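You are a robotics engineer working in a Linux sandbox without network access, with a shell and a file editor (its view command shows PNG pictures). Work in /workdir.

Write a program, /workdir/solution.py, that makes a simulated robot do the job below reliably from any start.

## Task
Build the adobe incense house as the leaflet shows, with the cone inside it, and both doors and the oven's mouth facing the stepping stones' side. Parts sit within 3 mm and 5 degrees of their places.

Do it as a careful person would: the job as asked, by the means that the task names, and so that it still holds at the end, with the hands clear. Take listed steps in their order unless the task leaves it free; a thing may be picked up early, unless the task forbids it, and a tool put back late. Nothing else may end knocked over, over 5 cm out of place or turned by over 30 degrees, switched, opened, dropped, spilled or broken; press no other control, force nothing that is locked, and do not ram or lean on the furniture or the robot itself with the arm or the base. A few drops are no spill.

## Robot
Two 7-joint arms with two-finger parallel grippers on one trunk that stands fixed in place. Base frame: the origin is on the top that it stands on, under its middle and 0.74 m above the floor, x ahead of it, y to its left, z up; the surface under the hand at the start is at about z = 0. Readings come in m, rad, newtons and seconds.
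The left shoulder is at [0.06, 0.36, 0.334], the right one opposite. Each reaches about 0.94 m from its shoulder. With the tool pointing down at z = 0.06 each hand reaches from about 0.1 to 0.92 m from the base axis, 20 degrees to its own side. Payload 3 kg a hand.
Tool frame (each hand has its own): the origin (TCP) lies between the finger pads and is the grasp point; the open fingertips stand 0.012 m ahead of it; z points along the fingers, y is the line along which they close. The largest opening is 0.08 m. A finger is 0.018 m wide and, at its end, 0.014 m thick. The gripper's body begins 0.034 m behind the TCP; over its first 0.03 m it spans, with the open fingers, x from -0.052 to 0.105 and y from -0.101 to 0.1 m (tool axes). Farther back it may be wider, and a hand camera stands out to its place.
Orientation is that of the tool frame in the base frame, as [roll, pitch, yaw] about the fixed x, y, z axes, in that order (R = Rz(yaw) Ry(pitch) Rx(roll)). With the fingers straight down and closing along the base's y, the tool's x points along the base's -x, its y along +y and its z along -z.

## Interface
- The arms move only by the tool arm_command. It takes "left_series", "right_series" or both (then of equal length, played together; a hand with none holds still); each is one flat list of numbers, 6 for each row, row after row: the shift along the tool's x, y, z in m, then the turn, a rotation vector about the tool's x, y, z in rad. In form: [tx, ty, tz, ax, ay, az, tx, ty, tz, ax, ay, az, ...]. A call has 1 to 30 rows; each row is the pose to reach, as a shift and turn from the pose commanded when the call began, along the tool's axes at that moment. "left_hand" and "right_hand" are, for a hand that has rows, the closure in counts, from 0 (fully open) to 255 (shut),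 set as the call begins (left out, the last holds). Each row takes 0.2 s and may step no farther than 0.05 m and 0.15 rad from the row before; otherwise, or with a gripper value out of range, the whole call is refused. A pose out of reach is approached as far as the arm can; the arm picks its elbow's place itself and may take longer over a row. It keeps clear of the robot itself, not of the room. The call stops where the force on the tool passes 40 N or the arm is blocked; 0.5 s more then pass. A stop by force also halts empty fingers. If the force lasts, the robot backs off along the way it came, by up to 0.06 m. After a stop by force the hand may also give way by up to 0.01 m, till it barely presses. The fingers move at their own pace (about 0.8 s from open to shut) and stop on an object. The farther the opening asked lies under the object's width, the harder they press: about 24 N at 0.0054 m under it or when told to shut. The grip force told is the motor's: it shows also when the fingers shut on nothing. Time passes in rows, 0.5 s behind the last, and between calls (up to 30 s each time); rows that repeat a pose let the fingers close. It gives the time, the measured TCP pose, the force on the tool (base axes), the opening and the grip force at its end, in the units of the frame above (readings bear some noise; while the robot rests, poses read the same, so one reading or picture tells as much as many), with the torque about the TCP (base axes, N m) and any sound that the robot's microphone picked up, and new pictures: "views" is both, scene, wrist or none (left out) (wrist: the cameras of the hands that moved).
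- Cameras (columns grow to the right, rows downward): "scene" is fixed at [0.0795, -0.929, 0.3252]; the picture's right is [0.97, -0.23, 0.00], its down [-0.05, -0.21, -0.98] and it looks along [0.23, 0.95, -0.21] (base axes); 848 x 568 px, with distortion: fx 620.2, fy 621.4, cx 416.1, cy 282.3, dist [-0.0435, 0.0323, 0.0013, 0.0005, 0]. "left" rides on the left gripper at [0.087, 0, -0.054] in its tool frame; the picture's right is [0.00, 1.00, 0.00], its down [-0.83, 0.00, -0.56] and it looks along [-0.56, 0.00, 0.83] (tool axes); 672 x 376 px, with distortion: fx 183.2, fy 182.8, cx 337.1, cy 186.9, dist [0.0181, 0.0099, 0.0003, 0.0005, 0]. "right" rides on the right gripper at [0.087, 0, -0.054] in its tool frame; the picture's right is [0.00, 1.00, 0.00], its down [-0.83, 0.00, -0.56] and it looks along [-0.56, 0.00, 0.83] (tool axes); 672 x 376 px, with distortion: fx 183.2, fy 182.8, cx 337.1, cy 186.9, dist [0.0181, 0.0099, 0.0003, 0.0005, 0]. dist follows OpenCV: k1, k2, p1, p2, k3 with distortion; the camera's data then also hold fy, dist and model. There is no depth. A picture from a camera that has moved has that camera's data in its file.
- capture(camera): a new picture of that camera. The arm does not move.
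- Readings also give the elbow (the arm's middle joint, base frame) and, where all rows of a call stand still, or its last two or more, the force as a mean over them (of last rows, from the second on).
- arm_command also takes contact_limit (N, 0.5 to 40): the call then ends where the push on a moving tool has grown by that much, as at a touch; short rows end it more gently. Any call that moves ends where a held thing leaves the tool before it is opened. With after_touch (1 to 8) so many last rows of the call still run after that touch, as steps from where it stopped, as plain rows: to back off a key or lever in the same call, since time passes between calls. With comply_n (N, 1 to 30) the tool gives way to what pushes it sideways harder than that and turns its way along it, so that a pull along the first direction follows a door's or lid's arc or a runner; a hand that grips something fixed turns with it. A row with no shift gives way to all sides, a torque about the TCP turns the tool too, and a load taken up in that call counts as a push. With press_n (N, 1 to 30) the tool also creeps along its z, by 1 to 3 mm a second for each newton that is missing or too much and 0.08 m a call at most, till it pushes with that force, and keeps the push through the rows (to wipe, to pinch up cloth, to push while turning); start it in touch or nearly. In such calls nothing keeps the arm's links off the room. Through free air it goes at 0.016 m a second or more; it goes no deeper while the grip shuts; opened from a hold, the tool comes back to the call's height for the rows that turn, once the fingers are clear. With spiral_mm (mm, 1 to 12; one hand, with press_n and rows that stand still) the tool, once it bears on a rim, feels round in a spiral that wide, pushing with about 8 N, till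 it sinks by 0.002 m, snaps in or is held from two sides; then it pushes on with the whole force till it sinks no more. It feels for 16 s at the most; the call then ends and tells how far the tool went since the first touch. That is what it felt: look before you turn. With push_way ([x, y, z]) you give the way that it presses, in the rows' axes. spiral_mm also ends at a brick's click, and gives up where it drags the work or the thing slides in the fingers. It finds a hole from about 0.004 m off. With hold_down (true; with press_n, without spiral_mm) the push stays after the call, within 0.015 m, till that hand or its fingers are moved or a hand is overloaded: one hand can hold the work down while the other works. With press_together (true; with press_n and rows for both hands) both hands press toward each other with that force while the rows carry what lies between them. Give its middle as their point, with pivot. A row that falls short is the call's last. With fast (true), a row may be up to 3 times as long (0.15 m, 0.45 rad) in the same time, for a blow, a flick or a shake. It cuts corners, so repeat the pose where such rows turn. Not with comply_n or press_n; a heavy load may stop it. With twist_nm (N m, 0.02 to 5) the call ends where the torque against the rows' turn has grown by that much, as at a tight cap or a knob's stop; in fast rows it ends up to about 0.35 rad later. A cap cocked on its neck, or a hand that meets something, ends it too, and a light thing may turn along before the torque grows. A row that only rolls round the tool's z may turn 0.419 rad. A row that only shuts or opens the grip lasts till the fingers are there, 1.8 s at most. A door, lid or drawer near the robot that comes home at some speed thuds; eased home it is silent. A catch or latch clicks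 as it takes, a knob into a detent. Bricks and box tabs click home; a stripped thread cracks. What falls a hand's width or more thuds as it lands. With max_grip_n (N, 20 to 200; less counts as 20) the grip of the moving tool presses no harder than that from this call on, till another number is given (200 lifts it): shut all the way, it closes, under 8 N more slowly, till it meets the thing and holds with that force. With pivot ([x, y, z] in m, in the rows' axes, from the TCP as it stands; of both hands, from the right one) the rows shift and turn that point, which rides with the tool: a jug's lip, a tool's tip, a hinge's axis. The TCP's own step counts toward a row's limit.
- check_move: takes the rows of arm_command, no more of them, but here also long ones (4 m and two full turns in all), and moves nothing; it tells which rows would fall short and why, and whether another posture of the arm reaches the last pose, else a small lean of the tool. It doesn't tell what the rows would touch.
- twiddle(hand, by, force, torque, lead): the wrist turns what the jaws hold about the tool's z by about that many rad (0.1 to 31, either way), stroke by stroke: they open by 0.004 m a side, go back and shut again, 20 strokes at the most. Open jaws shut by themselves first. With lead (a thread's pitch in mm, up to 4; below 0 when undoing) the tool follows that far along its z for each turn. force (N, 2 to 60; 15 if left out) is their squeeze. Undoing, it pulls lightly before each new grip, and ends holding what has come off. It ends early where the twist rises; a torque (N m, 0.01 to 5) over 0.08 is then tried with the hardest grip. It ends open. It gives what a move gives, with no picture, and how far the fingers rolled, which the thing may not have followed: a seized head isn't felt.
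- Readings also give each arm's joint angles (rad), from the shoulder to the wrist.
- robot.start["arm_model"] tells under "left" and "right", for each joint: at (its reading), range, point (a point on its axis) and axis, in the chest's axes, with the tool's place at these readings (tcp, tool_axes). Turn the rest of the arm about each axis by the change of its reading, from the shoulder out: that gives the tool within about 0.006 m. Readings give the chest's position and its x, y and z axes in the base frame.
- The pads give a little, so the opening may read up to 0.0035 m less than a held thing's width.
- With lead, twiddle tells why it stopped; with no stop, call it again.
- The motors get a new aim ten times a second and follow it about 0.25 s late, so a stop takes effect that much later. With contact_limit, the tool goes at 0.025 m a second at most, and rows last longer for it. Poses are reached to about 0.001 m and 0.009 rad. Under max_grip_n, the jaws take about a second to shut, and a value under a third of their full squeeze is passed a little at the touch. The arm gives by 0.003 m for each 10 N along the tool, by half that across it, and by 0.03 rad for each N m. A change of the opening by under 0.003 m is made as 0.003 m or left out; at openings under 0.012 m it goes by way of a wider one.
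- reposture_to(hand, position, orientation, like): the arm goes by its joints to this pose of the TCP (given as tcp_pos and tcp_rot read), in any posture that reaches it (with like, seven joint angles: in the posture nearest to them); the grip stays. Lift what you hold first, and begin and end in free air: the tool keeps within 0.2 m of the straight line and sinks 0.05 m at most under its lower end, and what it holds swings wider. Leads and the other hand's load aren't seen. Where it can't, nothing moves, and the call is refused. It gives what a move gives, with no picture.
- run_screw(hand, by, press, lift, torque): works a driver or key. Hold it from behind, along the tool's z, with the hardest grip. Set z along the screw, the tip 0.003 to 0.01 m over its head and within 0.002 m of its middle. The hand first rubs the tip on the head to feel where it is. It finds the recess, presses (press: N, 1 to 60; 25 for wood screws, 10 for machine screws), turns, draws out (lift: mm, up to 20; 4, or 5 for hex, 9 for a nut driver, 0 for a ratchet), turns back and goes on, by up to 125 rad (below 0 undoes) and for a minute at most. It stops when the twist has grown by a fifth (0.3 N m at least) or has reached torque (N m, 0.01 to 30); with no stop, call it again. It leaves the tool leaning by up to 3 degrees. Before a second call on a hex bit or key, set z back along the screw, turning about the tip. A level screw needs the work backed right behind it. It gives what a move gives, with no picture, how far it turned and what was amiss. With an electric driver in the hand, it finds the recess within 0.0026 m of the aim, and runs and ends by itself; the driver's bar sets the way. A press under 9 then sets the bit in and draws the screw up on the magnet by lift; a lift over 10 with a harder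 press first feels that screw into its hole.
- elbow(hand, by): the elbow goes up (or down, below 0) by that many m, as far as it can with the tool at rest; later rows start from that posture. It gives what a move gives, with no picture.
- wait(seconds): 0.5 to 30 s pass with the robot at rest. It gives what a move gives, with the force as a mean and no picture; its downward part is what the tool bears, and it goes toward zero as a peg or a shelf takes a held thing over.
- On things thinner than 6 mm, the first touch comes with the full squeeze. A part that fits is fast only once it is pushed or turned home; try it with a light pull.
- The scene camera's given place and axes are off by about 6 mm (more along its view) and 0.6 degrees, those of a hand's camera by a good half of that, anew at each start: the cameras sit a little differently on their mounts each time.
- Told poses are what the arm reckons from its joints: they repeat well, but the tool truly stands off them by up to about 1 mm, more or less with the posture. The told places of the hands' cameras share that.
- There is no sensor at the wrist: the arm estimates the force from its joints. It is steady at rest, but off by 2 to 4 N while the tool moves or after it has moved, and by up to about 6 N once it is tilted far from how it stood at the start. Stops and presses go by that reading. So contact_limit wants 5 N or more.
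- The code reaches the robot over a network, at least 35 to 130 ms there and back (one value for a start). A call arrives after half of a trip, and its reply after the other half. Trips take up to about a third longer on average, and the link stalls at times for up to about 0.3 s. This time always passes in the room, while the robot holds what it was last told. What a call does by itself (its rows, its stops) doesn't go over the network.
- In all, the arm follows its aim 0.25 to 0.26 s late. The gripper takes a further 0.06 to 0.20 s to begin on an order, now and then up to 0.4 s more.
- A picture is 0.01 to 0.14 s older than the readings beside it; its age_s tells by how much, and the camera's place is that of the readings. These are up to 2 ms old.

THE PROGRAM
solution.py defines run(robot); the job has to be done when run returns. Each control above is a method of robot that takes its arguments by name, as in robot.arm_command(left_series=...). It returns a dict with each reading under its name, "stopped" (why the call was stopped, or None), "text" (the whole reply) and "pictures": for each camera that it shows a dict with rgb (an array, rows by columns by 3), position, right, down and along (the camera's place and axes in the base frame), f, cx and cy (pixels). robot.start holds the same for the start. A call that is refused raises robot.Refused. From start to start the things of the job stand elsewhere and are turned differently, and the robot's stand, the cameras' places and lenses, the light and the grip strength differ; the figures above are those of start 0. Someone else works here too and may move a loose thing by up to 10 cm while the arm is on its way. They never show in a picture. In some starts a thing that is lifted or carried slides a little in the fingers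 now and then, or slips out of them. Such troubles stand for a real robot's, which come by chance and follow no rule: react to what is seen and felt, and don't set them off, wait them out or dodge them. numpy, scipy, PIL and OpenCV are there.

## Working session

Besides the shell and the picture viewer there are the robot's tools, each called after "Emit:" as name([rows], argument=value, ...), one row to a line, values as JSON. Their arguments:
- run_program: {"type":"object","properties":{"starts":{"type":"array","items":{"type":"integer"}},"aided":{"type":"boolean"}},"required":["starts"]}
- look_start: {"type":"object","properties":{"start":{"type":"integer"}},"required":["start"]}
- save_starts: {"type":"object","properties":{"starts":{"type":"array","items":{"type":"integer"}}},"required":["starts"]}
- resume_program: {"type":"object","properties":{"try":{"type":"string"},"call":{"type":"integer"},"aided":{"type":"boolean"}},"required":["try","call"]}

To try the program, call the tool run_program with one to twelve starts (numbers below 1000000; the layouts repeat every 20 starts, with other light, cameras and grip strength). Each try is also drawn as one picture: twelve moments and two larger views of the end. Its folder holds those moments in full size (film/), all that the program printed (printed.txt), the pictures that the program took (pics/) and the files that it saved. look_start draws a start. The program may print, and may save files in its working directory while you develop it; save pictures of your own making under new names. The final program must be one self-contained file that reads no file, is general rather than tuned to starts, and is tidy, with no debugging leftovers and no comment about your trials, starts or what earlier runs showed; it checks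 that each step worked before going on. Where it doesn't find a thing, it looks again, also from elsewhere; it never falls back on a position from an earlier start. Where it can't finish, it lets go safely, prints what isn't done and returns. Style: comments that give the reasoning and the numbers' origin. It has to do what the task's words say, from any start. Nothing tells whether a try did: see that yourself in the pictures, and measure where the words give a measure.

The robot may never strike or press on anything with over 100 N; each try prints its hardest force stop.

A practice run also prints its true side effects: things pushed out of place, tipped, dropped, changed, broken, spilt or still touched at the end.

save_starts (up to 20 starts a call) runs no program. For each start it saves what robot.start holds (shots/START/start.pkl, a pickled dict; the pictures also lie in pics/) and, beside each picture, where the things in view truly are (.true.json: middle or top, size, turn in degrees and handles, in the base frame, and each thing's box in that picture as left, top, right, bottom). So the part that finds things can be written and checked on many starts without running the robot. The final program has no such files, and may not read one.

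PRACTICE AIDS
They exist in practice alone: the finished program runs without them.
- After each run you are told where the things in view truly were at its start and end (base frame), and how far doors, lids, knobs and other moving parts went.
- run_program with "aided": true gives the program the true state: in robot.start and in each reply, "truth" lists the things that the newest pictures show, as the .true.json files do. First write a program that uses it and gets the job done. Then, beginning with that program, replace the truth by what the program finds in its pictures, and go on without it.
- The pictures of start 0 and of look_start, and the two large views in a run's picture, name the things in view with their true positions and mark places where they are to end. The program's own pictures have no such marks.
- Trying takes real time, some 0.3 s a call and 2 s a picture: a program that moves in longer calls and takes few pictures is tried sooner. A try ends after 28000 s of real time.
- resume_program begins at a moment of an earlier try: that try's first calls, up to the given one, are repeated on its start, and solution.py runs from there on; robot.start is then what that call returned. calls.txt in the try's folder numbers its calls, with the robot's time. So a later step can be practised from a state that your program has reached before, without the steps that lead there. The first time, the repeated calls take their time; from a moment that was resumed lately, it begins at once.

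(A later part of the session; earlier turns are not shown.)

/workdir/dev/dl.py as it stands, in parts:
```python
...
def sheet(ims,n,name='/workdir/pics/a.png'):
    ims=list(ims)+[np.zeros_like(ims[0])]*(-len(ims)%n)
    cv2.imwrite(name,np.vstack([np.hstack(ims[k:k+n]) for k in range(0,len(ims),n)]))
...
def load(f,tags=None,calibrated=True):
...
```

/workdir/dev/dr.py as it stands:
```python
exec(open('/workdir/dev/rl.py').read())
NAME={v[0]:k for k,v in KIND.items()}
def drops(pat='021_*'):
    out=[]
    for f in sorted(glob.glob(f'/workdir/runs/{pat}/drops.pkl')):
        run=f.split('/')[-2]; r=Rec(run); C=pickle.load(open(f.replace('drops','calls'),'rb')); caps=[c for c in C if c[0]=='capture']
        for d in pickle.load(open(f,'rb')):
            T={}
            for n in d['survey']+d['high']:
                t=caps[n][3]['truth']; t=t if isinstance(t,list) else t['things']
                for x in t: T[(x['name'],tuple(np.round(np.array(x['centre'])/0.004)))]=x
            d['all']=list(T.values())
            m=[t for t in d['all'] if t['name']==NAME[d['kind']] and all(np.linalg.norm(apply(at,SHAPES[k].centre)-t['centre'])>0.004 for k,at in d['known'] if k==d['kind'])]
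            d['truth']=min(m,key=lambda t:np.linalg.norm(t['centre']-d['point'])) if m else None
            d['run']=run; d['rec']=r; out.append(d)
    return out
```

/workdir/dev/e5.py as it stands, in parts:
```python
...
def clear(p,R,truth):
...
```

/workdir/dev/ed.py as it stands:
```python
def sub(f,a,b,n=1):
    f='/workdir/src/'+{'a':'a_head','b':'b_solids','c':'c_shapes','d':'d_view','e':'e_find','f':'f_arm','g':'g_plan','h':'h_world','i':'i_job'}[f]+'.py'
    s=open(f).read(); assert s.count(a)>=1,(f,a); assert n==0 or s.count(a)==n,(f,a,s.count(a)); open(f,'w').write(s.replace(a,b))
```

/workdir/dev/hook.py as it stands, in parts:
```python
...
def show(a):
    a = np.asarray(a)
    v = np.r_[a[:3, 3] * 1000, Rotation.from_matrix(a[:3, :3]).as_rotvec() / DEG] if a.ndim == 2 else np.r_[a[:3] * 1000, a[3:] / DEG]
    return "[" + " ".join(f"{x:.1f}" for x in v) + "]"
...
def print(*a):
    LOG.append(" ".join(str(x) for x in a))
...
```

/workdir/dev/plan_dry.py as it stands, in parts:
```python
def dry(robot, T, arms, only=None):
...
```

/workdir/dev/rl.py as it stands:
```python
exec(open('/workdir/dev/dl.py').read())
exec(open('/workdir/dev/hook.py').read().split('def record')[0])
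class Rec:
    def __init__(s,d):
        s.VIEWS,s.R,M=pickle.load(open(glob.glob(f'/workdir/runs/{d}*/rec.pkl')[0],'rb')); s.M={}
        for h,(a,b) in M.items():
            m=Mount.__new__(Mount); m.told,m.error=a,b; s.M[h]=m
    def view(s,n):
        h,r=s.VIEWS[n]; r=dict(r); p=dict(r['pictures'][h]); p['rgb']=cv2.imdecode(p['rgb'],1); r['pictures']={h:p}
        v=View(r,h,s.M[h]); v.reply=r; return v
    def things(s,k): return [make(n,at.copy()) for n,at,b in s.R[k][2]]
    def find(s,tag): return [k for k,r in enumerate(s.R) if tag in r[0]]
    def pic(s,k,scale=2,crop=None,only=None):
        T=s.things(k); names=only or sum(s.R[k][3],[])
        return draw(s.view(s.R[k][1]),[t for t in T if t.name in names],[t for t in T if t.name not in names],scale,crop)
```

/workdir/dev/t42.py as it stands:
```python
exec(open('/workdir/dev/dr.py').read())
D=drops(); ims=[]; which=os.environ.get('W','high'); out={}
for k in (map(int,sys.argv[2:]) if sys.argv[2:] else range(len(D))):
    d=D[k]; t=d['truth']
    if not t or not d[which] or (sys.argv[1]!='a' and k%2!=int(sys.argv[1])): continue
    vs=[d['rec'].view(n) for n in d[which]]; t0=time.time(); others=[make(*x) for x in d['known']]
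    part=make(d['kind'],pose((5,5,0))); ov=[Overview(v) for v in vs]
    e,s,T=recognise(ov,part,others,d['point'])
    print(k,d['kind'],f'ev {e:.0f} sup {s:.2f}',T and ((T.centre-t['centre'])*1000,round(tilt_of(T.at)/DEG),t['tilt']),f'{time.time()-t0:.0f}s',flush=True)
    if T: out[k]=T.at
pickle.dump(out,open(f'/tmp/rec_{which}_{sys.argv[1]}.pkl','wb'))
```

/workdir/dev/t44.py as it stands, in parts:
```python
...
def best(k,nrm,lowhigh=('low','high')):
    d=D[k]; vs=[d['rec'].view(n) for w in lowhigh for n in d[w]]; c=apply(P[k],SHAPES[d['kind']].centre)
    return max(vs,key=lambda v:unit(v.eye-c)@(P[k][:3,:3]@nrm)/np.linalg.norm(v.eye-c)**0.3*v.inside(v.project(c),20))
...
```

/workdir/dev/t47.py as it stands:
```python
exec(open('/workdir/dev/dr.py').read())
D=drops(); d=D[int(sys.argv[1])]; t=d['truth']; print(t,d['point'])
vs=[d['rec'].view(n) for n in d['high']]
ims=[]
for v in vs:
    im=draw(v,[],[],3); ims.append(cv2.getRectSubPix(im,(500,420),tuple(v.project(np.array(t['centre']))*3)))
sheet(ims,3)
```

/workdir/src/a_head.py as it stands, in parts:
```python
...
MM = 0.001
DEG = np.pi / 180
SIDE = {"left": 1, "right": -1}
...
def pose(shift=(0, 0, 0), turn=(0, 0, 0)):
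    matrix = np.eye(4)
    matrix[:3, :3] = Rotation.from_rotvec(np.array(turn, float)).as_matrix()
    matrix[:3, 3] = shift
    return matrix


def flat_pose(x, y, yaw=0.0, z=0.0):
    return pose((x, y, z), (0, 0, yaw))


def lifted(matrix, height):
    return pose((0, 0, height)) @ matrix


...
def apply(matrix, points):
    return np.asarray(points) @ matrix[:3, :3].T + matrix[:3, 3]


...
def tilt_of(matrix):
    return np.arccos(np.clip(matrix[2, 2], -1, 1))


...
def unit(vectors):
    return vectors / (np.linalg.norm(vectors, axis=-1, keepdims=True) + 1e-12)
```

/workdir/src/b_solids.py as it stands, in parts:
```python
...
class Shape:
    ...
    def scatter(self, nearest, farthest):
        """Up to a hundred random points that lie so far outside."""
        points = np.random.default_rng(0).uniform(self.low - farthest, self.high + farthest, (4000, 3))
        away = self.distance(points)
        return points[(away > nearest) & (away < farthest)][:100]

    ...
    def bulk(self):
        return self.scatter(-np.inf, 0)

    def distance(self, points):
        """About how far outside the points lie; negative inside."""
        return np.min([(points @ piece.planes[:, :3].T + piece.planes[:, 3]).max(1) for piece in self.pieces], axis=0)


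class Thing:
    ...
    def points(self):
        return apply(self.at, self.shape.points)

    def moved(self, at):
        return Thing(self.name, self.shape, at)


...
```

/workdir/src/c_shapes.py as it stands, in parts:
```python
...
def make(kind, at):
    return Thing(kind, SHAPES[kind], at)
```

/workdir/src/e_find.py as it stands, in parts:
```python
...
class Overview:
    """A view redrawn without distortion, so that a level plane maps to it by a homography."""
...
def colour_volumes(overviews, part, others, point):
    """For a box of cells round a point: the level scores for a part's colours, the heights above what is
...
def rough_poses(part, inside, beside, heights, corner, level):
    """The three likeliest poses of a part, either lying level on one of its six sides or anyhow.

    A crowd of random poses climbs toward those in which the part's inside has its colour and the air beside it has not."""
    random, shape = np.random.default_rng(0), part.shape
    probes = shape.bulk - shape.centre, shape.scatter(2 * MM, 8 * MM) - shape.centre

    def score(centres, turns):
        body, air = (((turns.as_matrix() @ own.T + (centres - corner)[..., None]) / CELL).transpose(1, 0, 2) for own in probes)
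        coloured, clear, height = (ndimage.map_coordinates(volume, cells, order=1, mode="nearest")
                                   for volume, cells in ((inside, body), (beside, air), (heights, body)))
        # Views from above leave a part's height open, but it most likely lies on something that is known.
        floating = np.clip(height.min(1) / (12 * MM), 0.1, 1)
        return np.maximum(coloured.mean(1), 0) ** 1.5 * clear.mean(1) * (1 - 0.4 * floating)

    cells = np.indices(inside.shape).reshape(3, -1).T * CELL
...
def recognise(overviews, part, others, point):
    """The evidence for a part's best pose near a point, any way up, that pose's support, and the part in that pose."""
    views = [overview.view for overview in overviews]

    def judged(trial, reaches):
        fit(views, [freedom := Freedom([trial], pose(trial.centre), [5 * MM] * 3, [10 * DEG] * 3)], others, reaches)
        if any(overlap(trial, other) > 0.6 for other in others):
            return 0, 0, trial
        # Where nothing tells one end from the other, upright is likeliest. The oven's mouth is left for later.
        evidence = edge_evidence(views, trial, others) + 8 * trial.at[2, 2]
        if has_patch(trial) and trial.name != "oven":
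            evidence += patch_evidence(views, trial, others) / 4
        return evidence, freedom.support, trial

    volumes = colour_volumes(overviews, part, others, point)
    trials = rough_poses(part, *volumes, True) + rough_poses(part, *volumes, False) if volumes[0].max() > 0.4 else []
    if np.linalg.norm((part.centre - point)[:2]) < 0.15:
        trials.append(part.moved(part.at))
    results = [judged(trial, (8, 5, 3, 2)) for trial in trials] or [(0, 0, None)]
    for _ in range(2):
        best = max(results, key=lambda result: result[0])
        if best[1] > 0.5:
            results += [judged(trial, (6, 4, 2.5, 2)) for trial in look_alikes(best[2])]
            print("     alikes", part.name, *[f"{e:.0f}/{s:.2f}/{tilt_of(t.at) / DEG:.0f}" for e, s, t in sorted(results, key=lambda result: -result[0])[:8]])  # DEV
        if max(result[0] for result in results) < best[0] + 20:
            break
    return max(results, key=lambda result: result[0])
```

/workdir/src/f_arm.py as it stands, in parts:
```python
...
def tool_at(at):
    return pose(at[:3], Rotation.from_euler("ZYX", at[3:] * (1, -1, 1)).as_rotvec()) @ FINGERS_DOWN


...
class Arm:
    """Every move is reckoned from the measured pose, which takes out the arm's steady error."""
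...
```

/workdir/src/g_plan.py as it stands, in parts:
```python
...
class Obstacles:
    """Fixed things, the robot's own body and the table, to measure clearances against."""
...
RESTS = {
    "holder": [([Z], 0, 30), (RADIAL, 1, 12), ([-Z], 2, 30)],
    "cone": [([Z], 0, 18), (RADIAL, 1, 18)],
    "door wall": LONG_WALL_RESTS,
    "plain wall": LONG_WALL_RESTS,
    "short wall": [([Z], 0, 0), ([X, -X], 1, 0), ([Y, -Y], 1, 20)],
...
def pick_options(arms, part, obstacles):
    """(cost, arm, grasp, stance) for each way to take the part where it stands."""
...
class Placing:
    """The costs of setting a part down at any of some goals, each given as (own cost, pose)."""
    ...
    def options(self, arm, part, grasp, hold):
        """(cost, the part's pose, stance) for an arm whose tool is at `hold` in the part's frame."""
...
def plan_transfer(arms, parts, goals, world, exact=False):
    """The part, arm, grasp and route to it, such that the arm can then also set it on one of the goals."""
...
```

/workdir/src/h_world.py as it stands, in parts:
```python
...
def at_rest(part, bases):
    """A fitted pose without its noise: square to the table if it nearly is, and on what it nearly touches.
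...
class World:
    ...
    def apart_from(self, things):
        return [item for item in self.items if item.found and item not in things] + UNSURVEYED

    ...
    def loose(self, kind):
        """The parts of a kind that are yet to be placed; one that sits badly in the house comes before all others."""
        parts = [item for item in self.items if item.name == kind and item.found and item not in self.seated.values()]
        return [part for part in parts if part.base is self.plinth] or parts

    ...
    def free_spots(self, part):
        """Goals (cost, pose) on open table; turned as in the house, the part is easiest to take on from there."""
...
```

View /workdir/pics/a.png

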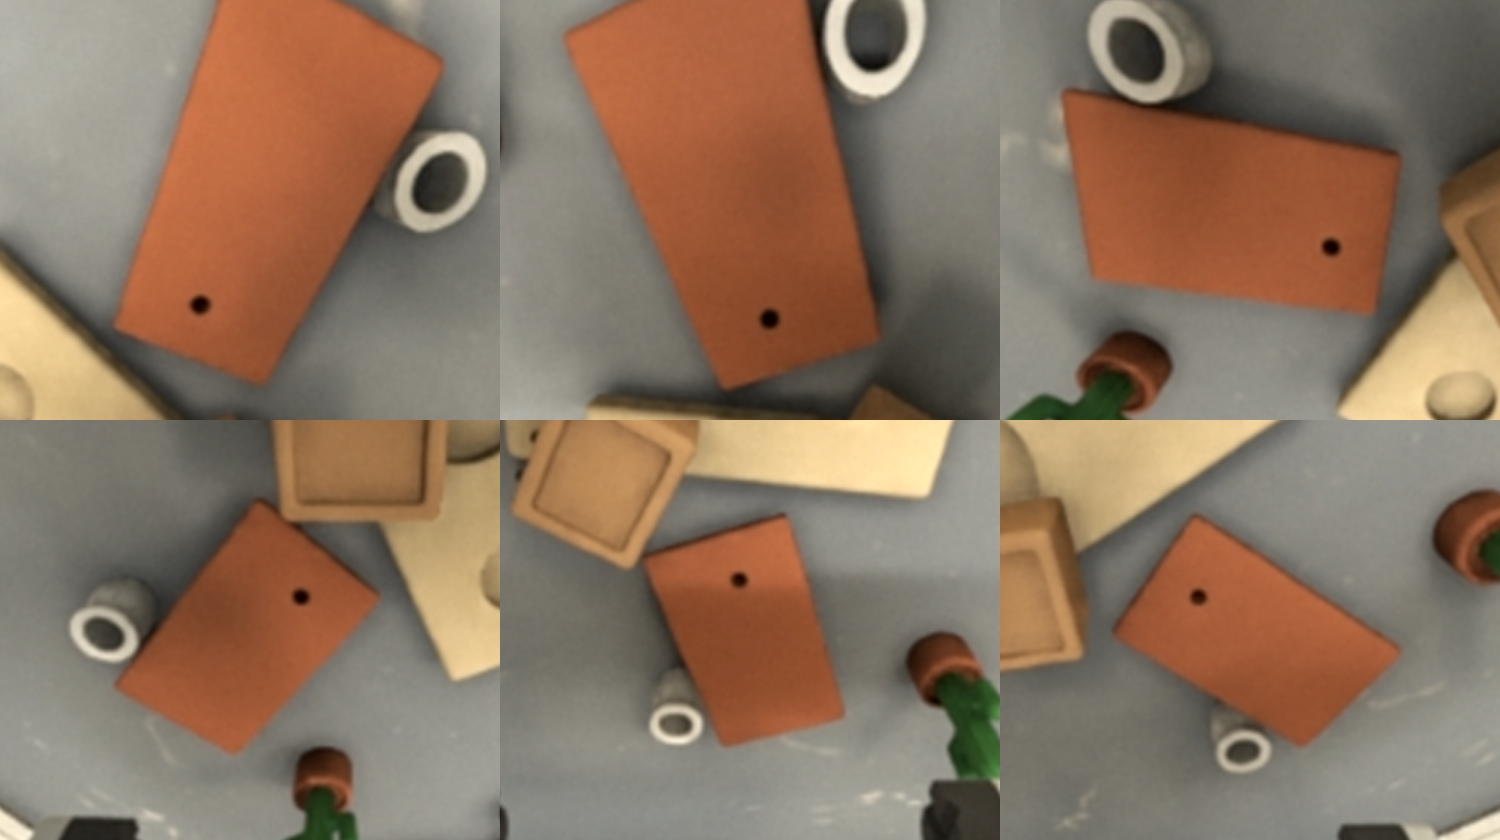

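```bash
cd /workdir && cat > dev/t48.py <<'E'
exec(open('/workdir/dev/dr.py').read())
os.environ['V']='1'
D=drops(); d=D[int(sys.argv[1])]; t=d['truth']; print(t,d['point']*1000)
vs=[d['rec'].view(n) for n in d['high']]; others=[make(*x) for x in d['known'] if x[0] not in sys.argv[2:]]
part=make(d['kind'],pose((5,5,0))); ov=[Overview(v) for v in vs]
ins,bes,hts,corner=colour_volumes(ov,part,others,d['point'])
sheet([cv2.resize((np.clip(v[:,:,k],0,1)*255).astype('uint8'),None,fx=2,fy=2) for v in (ins,bes) for k in (1,3,5,7,9,11,14)],7)
e,s,T=recognise(ov,part,others,d['point']); print(e,s,T.centre*1000,tilt_of(T.at)/DEG)
E
export OMP_NUM_THREADS=1; python3 dev/t48.py 27 chimney
```

```text
{'name': 'flat roof', 'centre': [0.374, -0.045, 0.009], 'size': [0.09, 0.054, 0.021], 'yaw': -162.0, 'tilt': 173, 'foot_top_z': [-0.007, 0.025]} [318.8 -56.5  10.0]
       rough True 0.47 [348.9 -52.7 43.9 2.7 -90.0 2.7]
       rough True 0.47 [363.7 -24.6 24.4 -89.2 -14.3 14.3]
       rough True 0.47 [348.9 -53.3 44.0 11.1 -89.5 11.1]
       rough False 0.57 [391.6 -35.1 41.3 -56.6 -33.8 -143.2]
       rough False 0.57 [394.0 -35.7 41.6 -61.9 -28.3 -142.2]
       rough False 0.56 [396.5 -42.3 39.1 2.3 46.8 22.4]
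-63.14917210520634 0.22174840085287847 [389.6 -35.6  40.2] 50.877626611721624
```

View /workdir/pics/a.png

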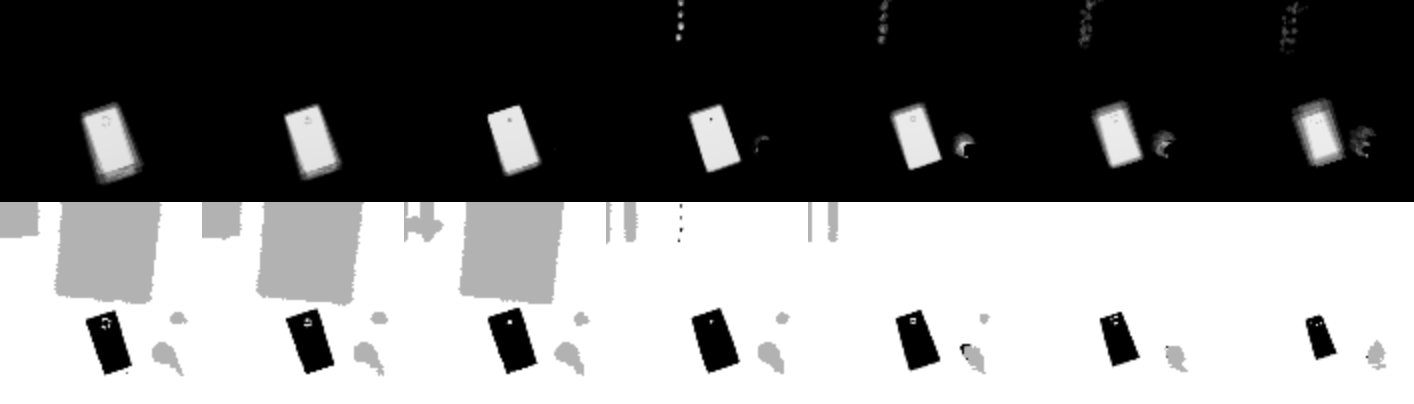

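```bash
cd /workdir && python3 - <<'E'
exec(open('/workdir/dev/ed.py').read())
sub('e','''    probes = shape.bulk - shape.centre, shape.scatter(2 * MM, 8 * MM) - shape.centre
''','''    shell = shape.scatter(2 * MM, 8 * MM)
    outward = unit(np.transpose([shape.distance(shell + axis * MM) - shape.distance(shell - axis * MM) for axis in (X, Y, Z)]))
    probes = shape.bulk - shape.centre, shell - shape.centre
''')
sub('e','''        # Views from above leave a part's height open, but it most likely lies on something that is known.
        floating = np.clip(height.min(1) / (12 * MM), 0.1, 1)
        return np.maximum(coloured.mean(1), 0) ** 1.5 * clear.mean(1) * (1 - 0.4 * floating)
''','''        # Views from above tell nothing of the air over and under a part, and leave its height open;
        # but it most likely lies on something that is known.
        sideways = (1.05 - (turns.as_matrix()[:, 2] @ outward.T) ** 2) ** 2
        floating = np.clip(height.min(1) / (12 * MM), 0.1, 1)
        return np.maximum(coloured.mean(1), 0) ** 1.5 * np.average(clear, 1, sideways) * (1 - 0.4 * floating)
''')
E
export OMP_NUM_THREADS=1; python3 dev/t48.py 27 chimney; (python3 dev/t42.py 0 | grep -v alikes > /tmp/o1 & python3 dev/t42.py 1 | grep -v alikes > /tmp/o2; wait); sort -n /tmp/o1 /tmp/o2
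```

```text
{'name': 'flat roof', 'centre': [0.374, -0.045, 0.009], 'size': [0.09, 0.054, 0.021], 'yaw': -162.0, 'tilt': 173, 'foot_top_z': [-0.007, 0.025]} [318.8 -56.5  10.0]
       rough True 0.66 [376.6 -43.7 1.5 177.8 27.8 0.0]
       rough True 0.65 [376.8 -45.4 2.9 -25.4 178.2 0.0]
       rough True 0.64 [374.8 -43.2 4.5 177.5 29.9 0.0]
       rough False 0.68 [374.9 -43.1 2.6 -177.3 -24.4 7.2]
       rough False 0.64 [380.4 -46.9 2.7 -22.3 172.2 -9.5]
       rough False 0.64 [374.8 -47.9 5.4 33.4 -170.6 0.8]
     alikes roof 276/0.94/174 275/0.94/174 275/0.94/174 274/0.94/174 213/0.83/6 210/0.82/6 203/0.89/174 202/0.89/174
275.64665231155305 0.9393382352941176 [374.9 -44.8   9.9] 173.81004007207866
0 cactus ev 205 sup 0.99 (array([-0.4, -0.0,  0.8]), 81, 81) 9s
1 holder ev 37 sup 0.98 (array([ 0.4,  0.0,  0.3]), 179, 180) 6s
4 cone ev 51 sup 0.99 (array([-0.3, -0.2,  1.0]), 92, 90) 5s
5 holder ev 234 sup 0.99 (array([-0.3, -0.5,  0.2]), 2, 0) 4s
6 chimney ev -68 sup 0.00 (array([ 175.2,  120.4,    1.7]), 90, 90) 6s
7 beam ev 207 sup 0.99 (array([ 0.1,  0.7,  0.0]), 2, 0) 5s
8 plain wall ev 399 sup 0.94 (array([-0.3,  0.1,  0.9]), 90, 90) 10s
9 door wall ev 692 sup 0.88 (array([-0.4, -0.4,  0.0]), 89, 90) 12s
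10 roof ev 317 sup 0.94 (array([ 0.4, -0.2,  0.5]), 9, 9) 8s
11 door wall ev 1714 sup 0.95 (array([-0.3,  0.4,  0.4]), 66, 67) 12s
12 cactus ev 199 sup 1.00 (array([-0.0, -0.7,  0.6]), 84, 85) 9s
13 chimney ev 199 sup 0.98 (array([ 0.5,  0.4,  0.5]), 1, 0) 6s
14 short wall ev 197 sup 0.96 (array([-0.2, -0.1,  0.5]), 0, 0) 7s
15 beam ev 198 sup 0.96 (array([-0.5,  0.2,  0.2]), 8, 0) 5s
16 holder ev 226 sup 1.00 (array([ 0.2, -0.2,  0.6]), 1, 0) 5s
17 oven ev 151 sup 0.94 (array([ 0.1,  0.3,  0.7]), 1, 0) 6s
18 oven ev 132 sup 0.93 (array([-0.4,  0.3,  1.2]), 1, 0) 6s
19 beam ev 197 sup 0.99 (array([-0.1, -0.7,  0.6]), 4, 180) 6s
20 short wall ev 178 sup 0.95 (array([-0.2,  0.1,  1.1]), 90, 90) 7s
21 cone ev 81 sup 0.99 (array([ 0.7,  0.1,  0.7]), 90, 90) 5s
22 roof ev 328 sup 0.98 (array([ 0.2, -0.4,  0.3]), 0, 0) 7s
23 chimney ev 187 sup 0.98 (array([-0.5,  0.5,  0.6]), 1, 0) 7s
24 cactus ev 197 sup 0.98 (array([ 0.1,  0.2,  1.3]), 100, 99) 9s
25 room ev 213 sup 0.95 (array([-0.1, -0.7,  1.0]), 1, 0) 12s
26 oven ev 142 sup 0.96 (array([ 0.5, -0.1,  1.1]), 29, 31) 6s
27 roof ev 268 sup 0.94 (array([ 0.9,  0.2,  0.9]), 174, 173) 10s
28 beam ev 208 sup 0.92 (array([-0.4, -0.6,  0.3]), 0, 0) 6s
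29 plain wall ev 365 sup 0.86 (array([-0.3, -0.7,  0.4]), 90, 90) 9s
30 door wall ev 693 sup 0.89 (array([-0.2,  0.5, -0.3]), 91, 92) 12s
31 holder ev 220 sup 0.95 (array([ 0.5, -0.4,  0.1]), 2, 0) 5s
32 roof ev 324 sup 0.95 (array([ 0.3, -0.1,  0.0]), 1, 0) 7s
33 chimney ev 181 sup 0.92 (array([ 0.4, -0.1,  0.3]), 1, 0) 7s
34 door wall ev 85 sup 0.49 (array([ 3.7,  0.7,  2.7]), 177, 0) 10s
35 cactus ev 204 sup 0.98 (array([ 0.7, -0.2,  0.4]), 99, 99) 9s
36 cone ev 76 sup 1.00 (array([ 0.3, -0.6,  0.9]), 90, 90) 5s
37 oven ev 238 sup 1.00 (array([ 0.5, -0.3, -0.2]), 89, 90) 6s
38 beam ev 186 sup 0.94 (array([ 0.5,  0.4,  0.9]), 6, 0) 6s
39 room ev 436 sup 0.94 (array([ 0.3,  0.1,  0.4]), 118, 118) 19s
```

```bash
cd /workdir && export OMP_NUM_THREADS=1; python3 dev/t48.py 34; python3 dev/t47.py 34
```

```text
{'name': 'door wall', 'centre': [0.333, 0.274, 0.048], 'size': [0.112, 0.01, 0.066], 'yaw': -99.0, 'tilt': 0, 'foot_top_z': [0.015, 0.082]} [ 326.6  249.2   10.0]
       rough True 0.37 [335.9 280.9 49.9 117.1 -136.7 -0.0]
       rough True 0.37 [337.1 275.8 50.0 131.8 122.5 0.0]
       rough True 0.37 [332.2 273.5 50.2 122.0 -132.4 -0.0]
       rough False 0.45 [336.5 282.4 59.2 129.4 103.2 10.1]
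       rough False 0.43 [336.7 270.3 57.6 9.9 -17.4 -98.1]
       rough False 0.43 [339.2 283.7 56.1 130.6 106.9 12.8]
84.74986218240839 0.48728246318607765 [ 336.7  274.7   50.7] 177.1152902914775
{'name': 'door wall', 'centre': [0.333, 0.274, 0.048], 'size': [0.112, 0.01, 0.066], 'yaw': -99.0, 'tilt': 0, 'foot_top_z': [0.015, 0.082]} [ 0.3  0.2  0.0]
```

View /workdir/pics/a.png

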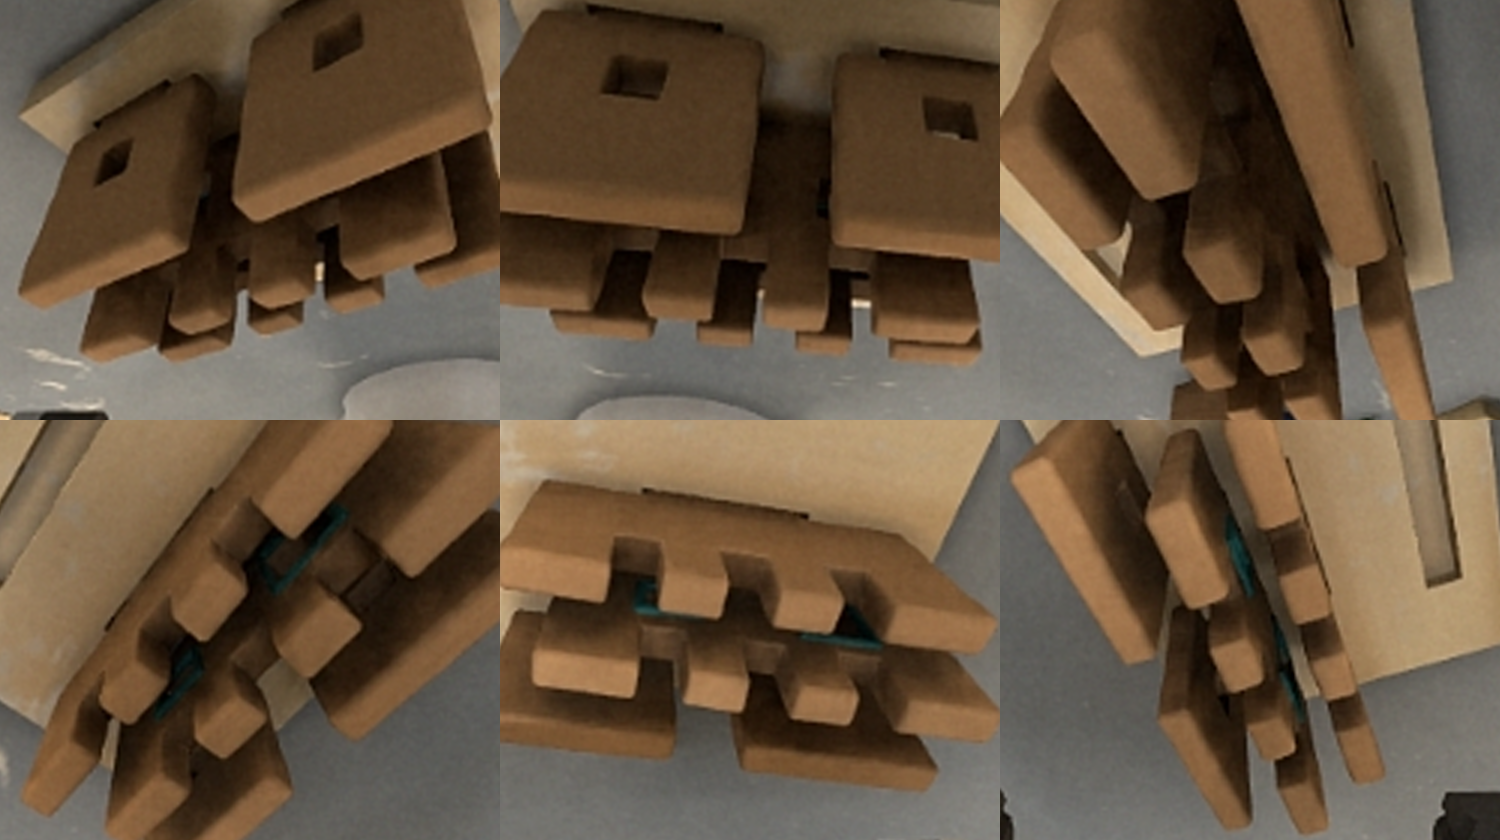

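```bash
cd /workdir && python3 - <<'E'
exec(open('/workdir/dev/ed.py').read())
sub('e','        if best[1] > 0.5:\n','        if best[1] > 0.35:\n')
E
export OMP_NUM_THREADS=1; python3 dev/t48.py 34 | tail -3
cat > dev/t49.py <<'E'
# offline turning plans: each kind in each rest on open table
exec(open('/workdir/dev/dl.py').read())
exec(open('/workdir/dev/hook.py').read().split('def record')[0])
exec(open('/workdir/dev/plan_dry.py').read())
class R:
    class Refused(Exception): pass
    def check_move(s,**k): return {}
LAY=pickle.load(open('dev/layouts.pkl','rb')); st=int(sys.argv[1]); rnd=np.random.default_rng(st)
r=R(); r.start=pickle.load(open(f'shots/{st}/start.pkl','rb')); arms=[Arm(r,h) for h in SIDE]
for a in arms:
    t=tool_at(a.home); a.reply=dict(a.reply); a.reply[a.hand+'_tcp_pos']=t[:3,3]; a.reply[a.hand+'_tcp_rot']=Rotation.from_matrix(t[:3,:3]).as_euler('xyz')
def rest_on(part,up,at):
    # settle on the hull face nearest to this attitude
    P=part.shape.points; H=ConvexHull(P); d=-np.array(up,float); c=part.shape.bulk.mean(0)
    for _ in range(300):
        low=P[(P@d).argmax()]; arm=(low-c); arm-=d*(arm@d); d=unit(d-0.01*unit(arm)*min(1,np.linalg.norm(arm)/0.002))
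    n=H.equations[(H.equations[:,:3]@d).argmax(),:3]
    R_=Rotation.align_vectors([-Z],[n])[0].as_rotvec(); T=at@pose(turn=R_)@pose(-part.shape.centre)
    return lifted(T,-part.moved(T).points[:,2].min())
CASES=[('holder',Y),('holder',-Z),('cone',Y),('chimney',Y),('chimney',-Z),('oven',Y),('oven',-Z+0.1*Y),('cactus',Y),('room',X),('room',Y),('room',-Z),('roof',-Z),('short wall',Y),('short wall',X),('plain wall',Y),('door wall',-Y),('door wall',X)]
for kind,up in CASES:
    if sys.argv[2:] and kind not in sys.argv[2:]: continue
    w=dry(r,LAY[st],arms,True); part=w.loose(kind)[0]; part.base=None; part.found=False
    spot=w.free_spots(part)[rnd.integers(36)][1]@flat_pose(0,0,rnd.uniform(0,1)); part.at=at_rest(part.moved(rest_on(part,up,spot)),[]); part.found=True
    print('==',kind,up,'tilt',round(tilt_of(part.at)/DEG),show(part.at))
    for step in range(4):
        if part.upright: break
        t0=time.time(); goals=w.free_spots(part); p=plan_transfer(arms,[part],goals,w)
        if not p: print('  NO PLAN',len(pick_options(arms,part,Obstacles(w.apart_from([part]))))); break
        o=min(Placing(goals,Obstacles(w.apart_from([part]))).options(p[1],part,p[2],p[2].tool),key=lambda o:o[0])
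        upv=o[1][2,:3]; best=max((u for ups,_,_ in RESTS[kind] for u in ups),key=lambda u:u@upv)
        print('    hold',show(p[2].tool),'w',p[2].width*1000,'released up',np.round(upv,2).tolist(),f'{time.time()-t0:.0f}s',flush=True)
        c=apply(o[1],part.shape.centre); T=pose(c,Rotation.align_vectors([Z],[o[1][:3,:3]@best])[0].as_rotvec())@pose(-c)@o[1]
        part.at=at_rest(part.moved(lifted(T,-part.moved(T).points[:,2].min())),[])
E
timeout 570 python3 dev/t49.py 3
```

```text
< truncated: earlier output is in /tmp/bash_jobs.1000/1ff5b2aaa610/stdout >
220.0 26.0 171.6 54.4 0.0]
  plan chimney left cost 31.1 [221.9 214.7 24.7 -69.8 -45.0 -0.0] [420.6 289.0 23.8 -94.0 25.0 -0.0] 6 4 0.18
    hold [-1.5 5.5 1.3 29.4 38.3 -70.9] w 22.2 released up [-0.24, 0.91, -0.34] 27s
  plan chimney left cost 19.7 [420.4 286.0 19.1 -94.0 -0.0 0.0] [337.4 -134.6 19.1 -64.0 -0.0 0.0] 5 5 0.18
    hold [0.0 8.0 7.0 69.3 69.3 -69.3] w 22.2 released up [0.0, 1.0, 0.0] 19s
  plan chimney right cost 18.5 [337.4 -134.6 19.1 116.0 0.0 0.0] [277.4 185.4 19.1 116.0 0.0 0.0] 6 5 0.18
    hold [-0.0 8.0 7.0 69.3 -69.3 69.3] w 22.2 released up [0.0, 1.0, 0.0] 16s
  plan chimney right cost 19.5 [281.8 176.4 19.1 116.0 0.0 0.0] [221.8 256.4 19.1 116.0 -0.0 0.0] 8 3 0.18
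    hold [0.0 8.0 17.0 69.3 -69.3 69.3] w 22.2 released up [-0.0, 1.0, -0.0] 16s
== oven [ 0.0  1.0  0.0] tilt 90 [360.2 357.2 21.0 65.3 75.2 75.2]
  plan oven left cost 14.5 [379.1 359.9 23.1 8.1 -45.0 0.0] [440.2 262.3 25.5 -94.0 26.2 -0.0] 4 4 0.18
    hold [-0.0 2.1 19.1 100.8 100.8 -41.8] w 41.8 released up [0.0, 0.32, 0.95] 21s
== oven [ 0.0  0.1 -1.0] tilt 95 [401.9 288.3 22.4 83.4 53.4 49.1]
  plan oven left cost 16.9 [419.2 280.4 23.1 -24.7 -45.0 0.0] [341.4 382.1 27.0 -124.0 24.8 -0.0] 5 4 0.18
    hold [0.0 2.3 18.9 97.6 97.6 -45.4] w 41.8 released up [0.0, 0.42, 0.91] 19s
== cactus [ 0.0  1.0  0.0] tilt 99 [390.3 316.3 15.7 84.8 56.0 40.8]
  plan cactus left cost 22.3 [401.1 311.3 21.9 -27.9 0.0 -5.6] [400.5 -146.9 20.8 -34.0 8.6 0.0] 5 6 0.18
    hold [0.0 7.9 10.8 62.9 62.9 -73.2] w 25.8 released up [-0.0, 1.0, -0.0] 20s
  plan cactus right cost 18.4 [418.9 -175.3 20.0 86.0 27.0 -0.0] [415.1 297.6 51.4 206.0 -57.0 0.0] 5 6 0.18
    hold [0.0 7.1 49.6 88.7 -88.7 54.3] w 33.0 released up [-0.0, 0.1, 0.99] 15s
== room [ 1.0  0.0  0.0] tilt 90 [433.9 308.5 21.0 23.2 -87.8 23.2]
  plan room right cost 15.8 [408.9 294.3 39.5 29.6 36.0 -0.0] [344.0 -59.4 34.8 176.0 -44.0 -0.0] 8 5 0.18
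    hold [18.5 0.0 28.7 0.0 -126.0 -0.0] w 36.00000000000001 released up [0.17, -0.0, 0.98] 25s
== room [ 0.0  1.0  0.0] tilt 90 [409.9 312.8 19.0 86.3 30.0 30.0]
  plan room right cost 16.5 [427.1 291.1 26.1 128.3 27.0 0.0] [355.6 -59.7 32.8 176.0 -48.0 0.0] 8 5 0.18
    hold [0.0 7.1 27.6 88.7 -88.7 54.3] w 42.0 released up [-0.0, 0.26, 0.97] 24s
== room [-0.0 -0.0 -1.0] tilt 180 [379.9 360.5 32.5 19.3 -179.0 -0.0]
  plan room left cost 28.9 [392.9 363.3 27.2 -167.7 27.0 -0.0] [353.0 -59.0 39.8 -184.0 -48.0 -0.0] 4 5 0.18
    hold [-13.4 0.0 5.3 -42.0 -0.0 -175.0] w 36.00000000000001 released up [-0.97, -0.0, -0.26] 32s
  plan room left cost 19.2 [359.4 -69.5 38.0 -94.0 0.0 0.0] [419.4 290.5 38.0 -94.0 -0.0 -0.0] 7 5 0.18
    hold [-17.0 -10.0 16.3 69.3 69.3 69.3] w 32.5 released up [-1.0, 0.0, -0.0] 22s
  plan room left cost 13.0 [431.0 305.9 39.5 -154.0 36.0 -0.0] [344.0 -58.4 34.8 -184.0 -44.0 0.0] 4 5 0.18
    hold [-18.5 -0.0 28.7 -160.4 0.0 -81.7] w 36.00000000000001 released up [-0.17, -0.0, 0.98] 29s
== roof [-0.0 -0.0 -1.0] tilt 173 [280.5 401.1 19.3 150.2 92.3 -8.7]
  plan roof left cost 41.5 [280.7 401.4 18.9 -116.8 15.0 -0.0] [440.2 300.4 20.3 -124.0 8.4 -0.0] 4 4 0.18
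    hold [0.4 0.0 0.3 -0.0 -8.4 -0.0] w 54.0 released up [0.0, -0.0, -1.0] 22s
  plan roof left cost 36.8 [440.0 300.0 20.3 -64.0 0.0 0.0] [420.0 440.0 20.3 -64.0 -0.0 0.0] 6 3 0.18
    hold [-0.0 0.0 0.3 0.0 0.0 0.0] w 54.0 released up [0.0, 0.0, -1.0] 14s
  plan roof left cost 35.5 [420.0 440.0 20.3 -34.0 -0.0 -0.0] [440.0 280.0 20.3 -34.0 0.0 -0.0] 5 4 0.18
    hold [0.0 0.0 0.3 0.0 -0.0 -0.0] w 54.0 released up [0.0, 0.0, -1.0] 19s
  plan roof left cost 35.9 [440.0 280.0 20.3 -64.0 -0.0 -0.0] [420.0 440.0 20.3 -64.0 0.0 0.0] 6 4 0.18
    hold [-0.0 -0.0 0.3 -0.0 -0.0 0.0] w 54.0 released up [0.0, -0.0, -1.0] 16s
== short wall [ 0.0  1.0  0.0] tilt 90 [431.9 350.1 5.0 60.3 -81.8 -81.8]
  plan short wall left cost 27.6 [422.8 352.9 14.3 -17.2 0.0 0.0] [410.5 238.6 14.3 -64.0 -0.0 0.0] 5 3 0.18
    hold [0.0 9.3 9.5 69.3 -69.3 69.3] w 54.0 released up [0.0, 1.0, -0.0] 10s
Still running in the background as job /tmp/bash_jobs.1000/1ff5b2aaa610 (pid 6683).
```

```bash
cd /workdir && sleep 15; head -40 /tmp/bash_jobs.1000/1ff5b2aaa610/stdout; pkill -f t49.py
```

```text
     alikes door wall 360/0.77/3 315/0.83/1 101/0.52/178 85/0.49/177 82/0.44/15 74/0.58/179 44/0.51/175 29/0.52/178
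     alikes door wall 456/0.92/0 360/0.77/3 319/0.91/0 315/0.83/1 172/0.57/179 101/0.52/178 85/0.49/177 82/0.44/15
456.3977650774268 0.9226804123711341 [ 332.9  274.1   48.5] 0.4086112185355517
== holder [ 0.0  1.0  0.0] tilt 90 [212.2 278.9 16.1 65.5 74.9 74.9]
  plan holder left cost 17.5 [221.8 280.2 22.6 7.7 -36.0 0.0] [420.3 284.7 19.2 -94.0 24.0 -0.0] 5 4 0.18
    hold [0.0 6.5 9.7 94.8 94.8 -48.3] w 32.2 released up [0.0, 0.5, 0.87] 22s
== holder [-0.0 -0.0 -1.0] tilt 180 [420.0 280.0 15.8 -64.4 168.1 0.0]
  plan holder left cost 35.6 [420.0 280.0 18.8 -33.1 0.0 0.0] [420.0 400.0 18.8 -34.0 -0.0 -0.0] 6 3 0.18
    hold [0.0 -0.0 -3.0 -0.0 0.0 75.0] w 32.2 released up [-0.0, 0.0, -1.0] 19s
  plan holder left cost 35.1 [420.0 400.0 18.8 -34.0 0.0 -0.0] [420.0 280.0 18.8 -34.0 0.0 -0.0] 5 3 0.18
    hold [-0.0 -0.0 -3.0 0.0 -0.0 75.0] w 32.2 released up [-0.0, 0.0, -1.0] 19s
  plan holder left cost 35.5 [420.0 280.0 18.8 -34.0 0.0 0.0] [420.0 400.0 18.8 -34.0 -0.0 0.0] 6 3 0.18
    hold [0.0 0.0 -3.0 -0.0 0.0 45.0] w 32.2 released up [0.0, 0.0, -1.0] 19s
  plan holder left cost 35.1 [420.0 400.0 18.8 -34.0 0.0 0.0] [420.0 280.0 18.8 -34.0 -0.0 0.0] 5 3 0.18
    hold [-0.0 0.0 -3.0 -0.0 0.0 45.0] w 32.2 released up [0.0, -0.0, -1.0] 18s
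== cone [ 0.0  1.0  0.0] tilt 90 [247.2 270.4 7.3 47.6 95.5 95.5]
  plan cone left cost 21.0 [260.4 280.3 18.5 37.0 -45.0 -0.0] [405.9 288.7 21.4 -124.0 27.0 -0.0] 4 5 0.18
    hold [-0.0 11.2 16.5 100.8 100.8 -41.8] w 14.6 released up [-0.0, 0.31, 0.95] 17s
== chimney [ 0.0  1.0  0.0] tilt 90 [219.2 207.0 11.1 3.9 125.5 125.5]
  plan chimney right cost 19.1 [219.9 219.0 19.1 86.4 0.0 -0.0] [299.0 160.1 19.1 -4.0 0.0 0.0] 8 4 0.18
    hold [-0.0 8.0 12.0 69.3 69.3 -69.3] w 22.2 released up [-0.0, 1.0, -0.0] 13s
  plan chimney right cost 19.5 [299.0 160.1 19.1 -4.0 -0.0 0.0] [220.4 239.1 19.1 116.0 0.0 -0.0] 8 4 0.18
    hold [0.0 8.0 12.0 69.3 69.3 -69.3] w 22.2 released up [0.0, 1.0, 0.0] 19s
  plan chimney right cost 18.8 [220.4 239.1 19.1 116.0 -0.0 0.0] [299.0 180.1 19.1 -4.0 -0.0 0.0] 8 4 0.18
    hold [0.0 8.0 12.0 69.3 69.3 -69.3] w 22.2 released up [-0.0, 1.0, 0.0] 21s
  plan chimney right cost 19.3 [299.0 180.1 19.1 -4.0 0.0 0.0] [199.0 220.1 19.1 -4.0 0.0 0.0] 8 3 0.18
    hold [0.0 8.0 12.0 69.3 69.3 -69.3] w 22.2 released up [0.0, 1.0, 0.0] 16s
== chimney [-0.0 -0.0 -1.0] tilt 180 [220.0 220.0 26.0 171.6 54.4 0.0]
  plan chimney left cost 31.1 [221.9 214.7 24.7 -69.8 -45.0 -0.0] [420.6 289.0 23.8 -94.0 25.0 -0.0] 6 4 0.18
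    hold [-1.5 5.5 1.3 29.4 38.3 -70.9] w 22.2 released up [-0.24, 0.91, -0.34] 27s
  plan chimney left cost 19.7 [420.4 286.0 19.1 -94.0 -0.0 0.0] [337.4 -134.6 19.1 -64.0 -0.0 0.0] 5 5 0.18
    hold [0.0 8.0 7.0 69.3 69.3 -69.3] w 22.2 released up [0.0, 1.0, 0.0] 19s
  plan chimney right cost 18.5 [337.4 -134.6 19.1 116.0 0.0 0.0] [277.4 185.4 19.1 116.0 0.0 0.0] 6 5 0.18
    hold [-0.0 8.0 7.0 69.3 -69.3 69.3] w 22.2 released up [0.0, 1.0, 0.0] 16s
  plan chimney right cost 19.5 [281.8 176.4 19.1 116.0 0.0 0.0] [221.8 256.4 19.1 116.0 -0.0 0.0] 8 3 0.18
    hold [0.0 8.0 17.0 69.3 -69.3 69.3] w 22.2 released up [-0.0, 1.0, -0.0] 16s
== oven [ 0.0  1.0  0.0] tilt 90 [360.2 357.2 21.0 65.3 75.2 75.2]
  plan oven left cost 14.5 [379.1 359.9 23.1 8.1 -45.0 0.0] [440.2 262.3 25.5 -94.0 26.2 -0.0] 4 4 0.18
    hold [-0.0 2.1 19.1 100.8 100.8 -41.8] w 41.8 released up [0.0, 0.32, 0.95] 21s
== oven [ 0.0  0.1 -1.0] tilt 95 [401.9 288.3 22.4 83.4 53.4 49.1]
```

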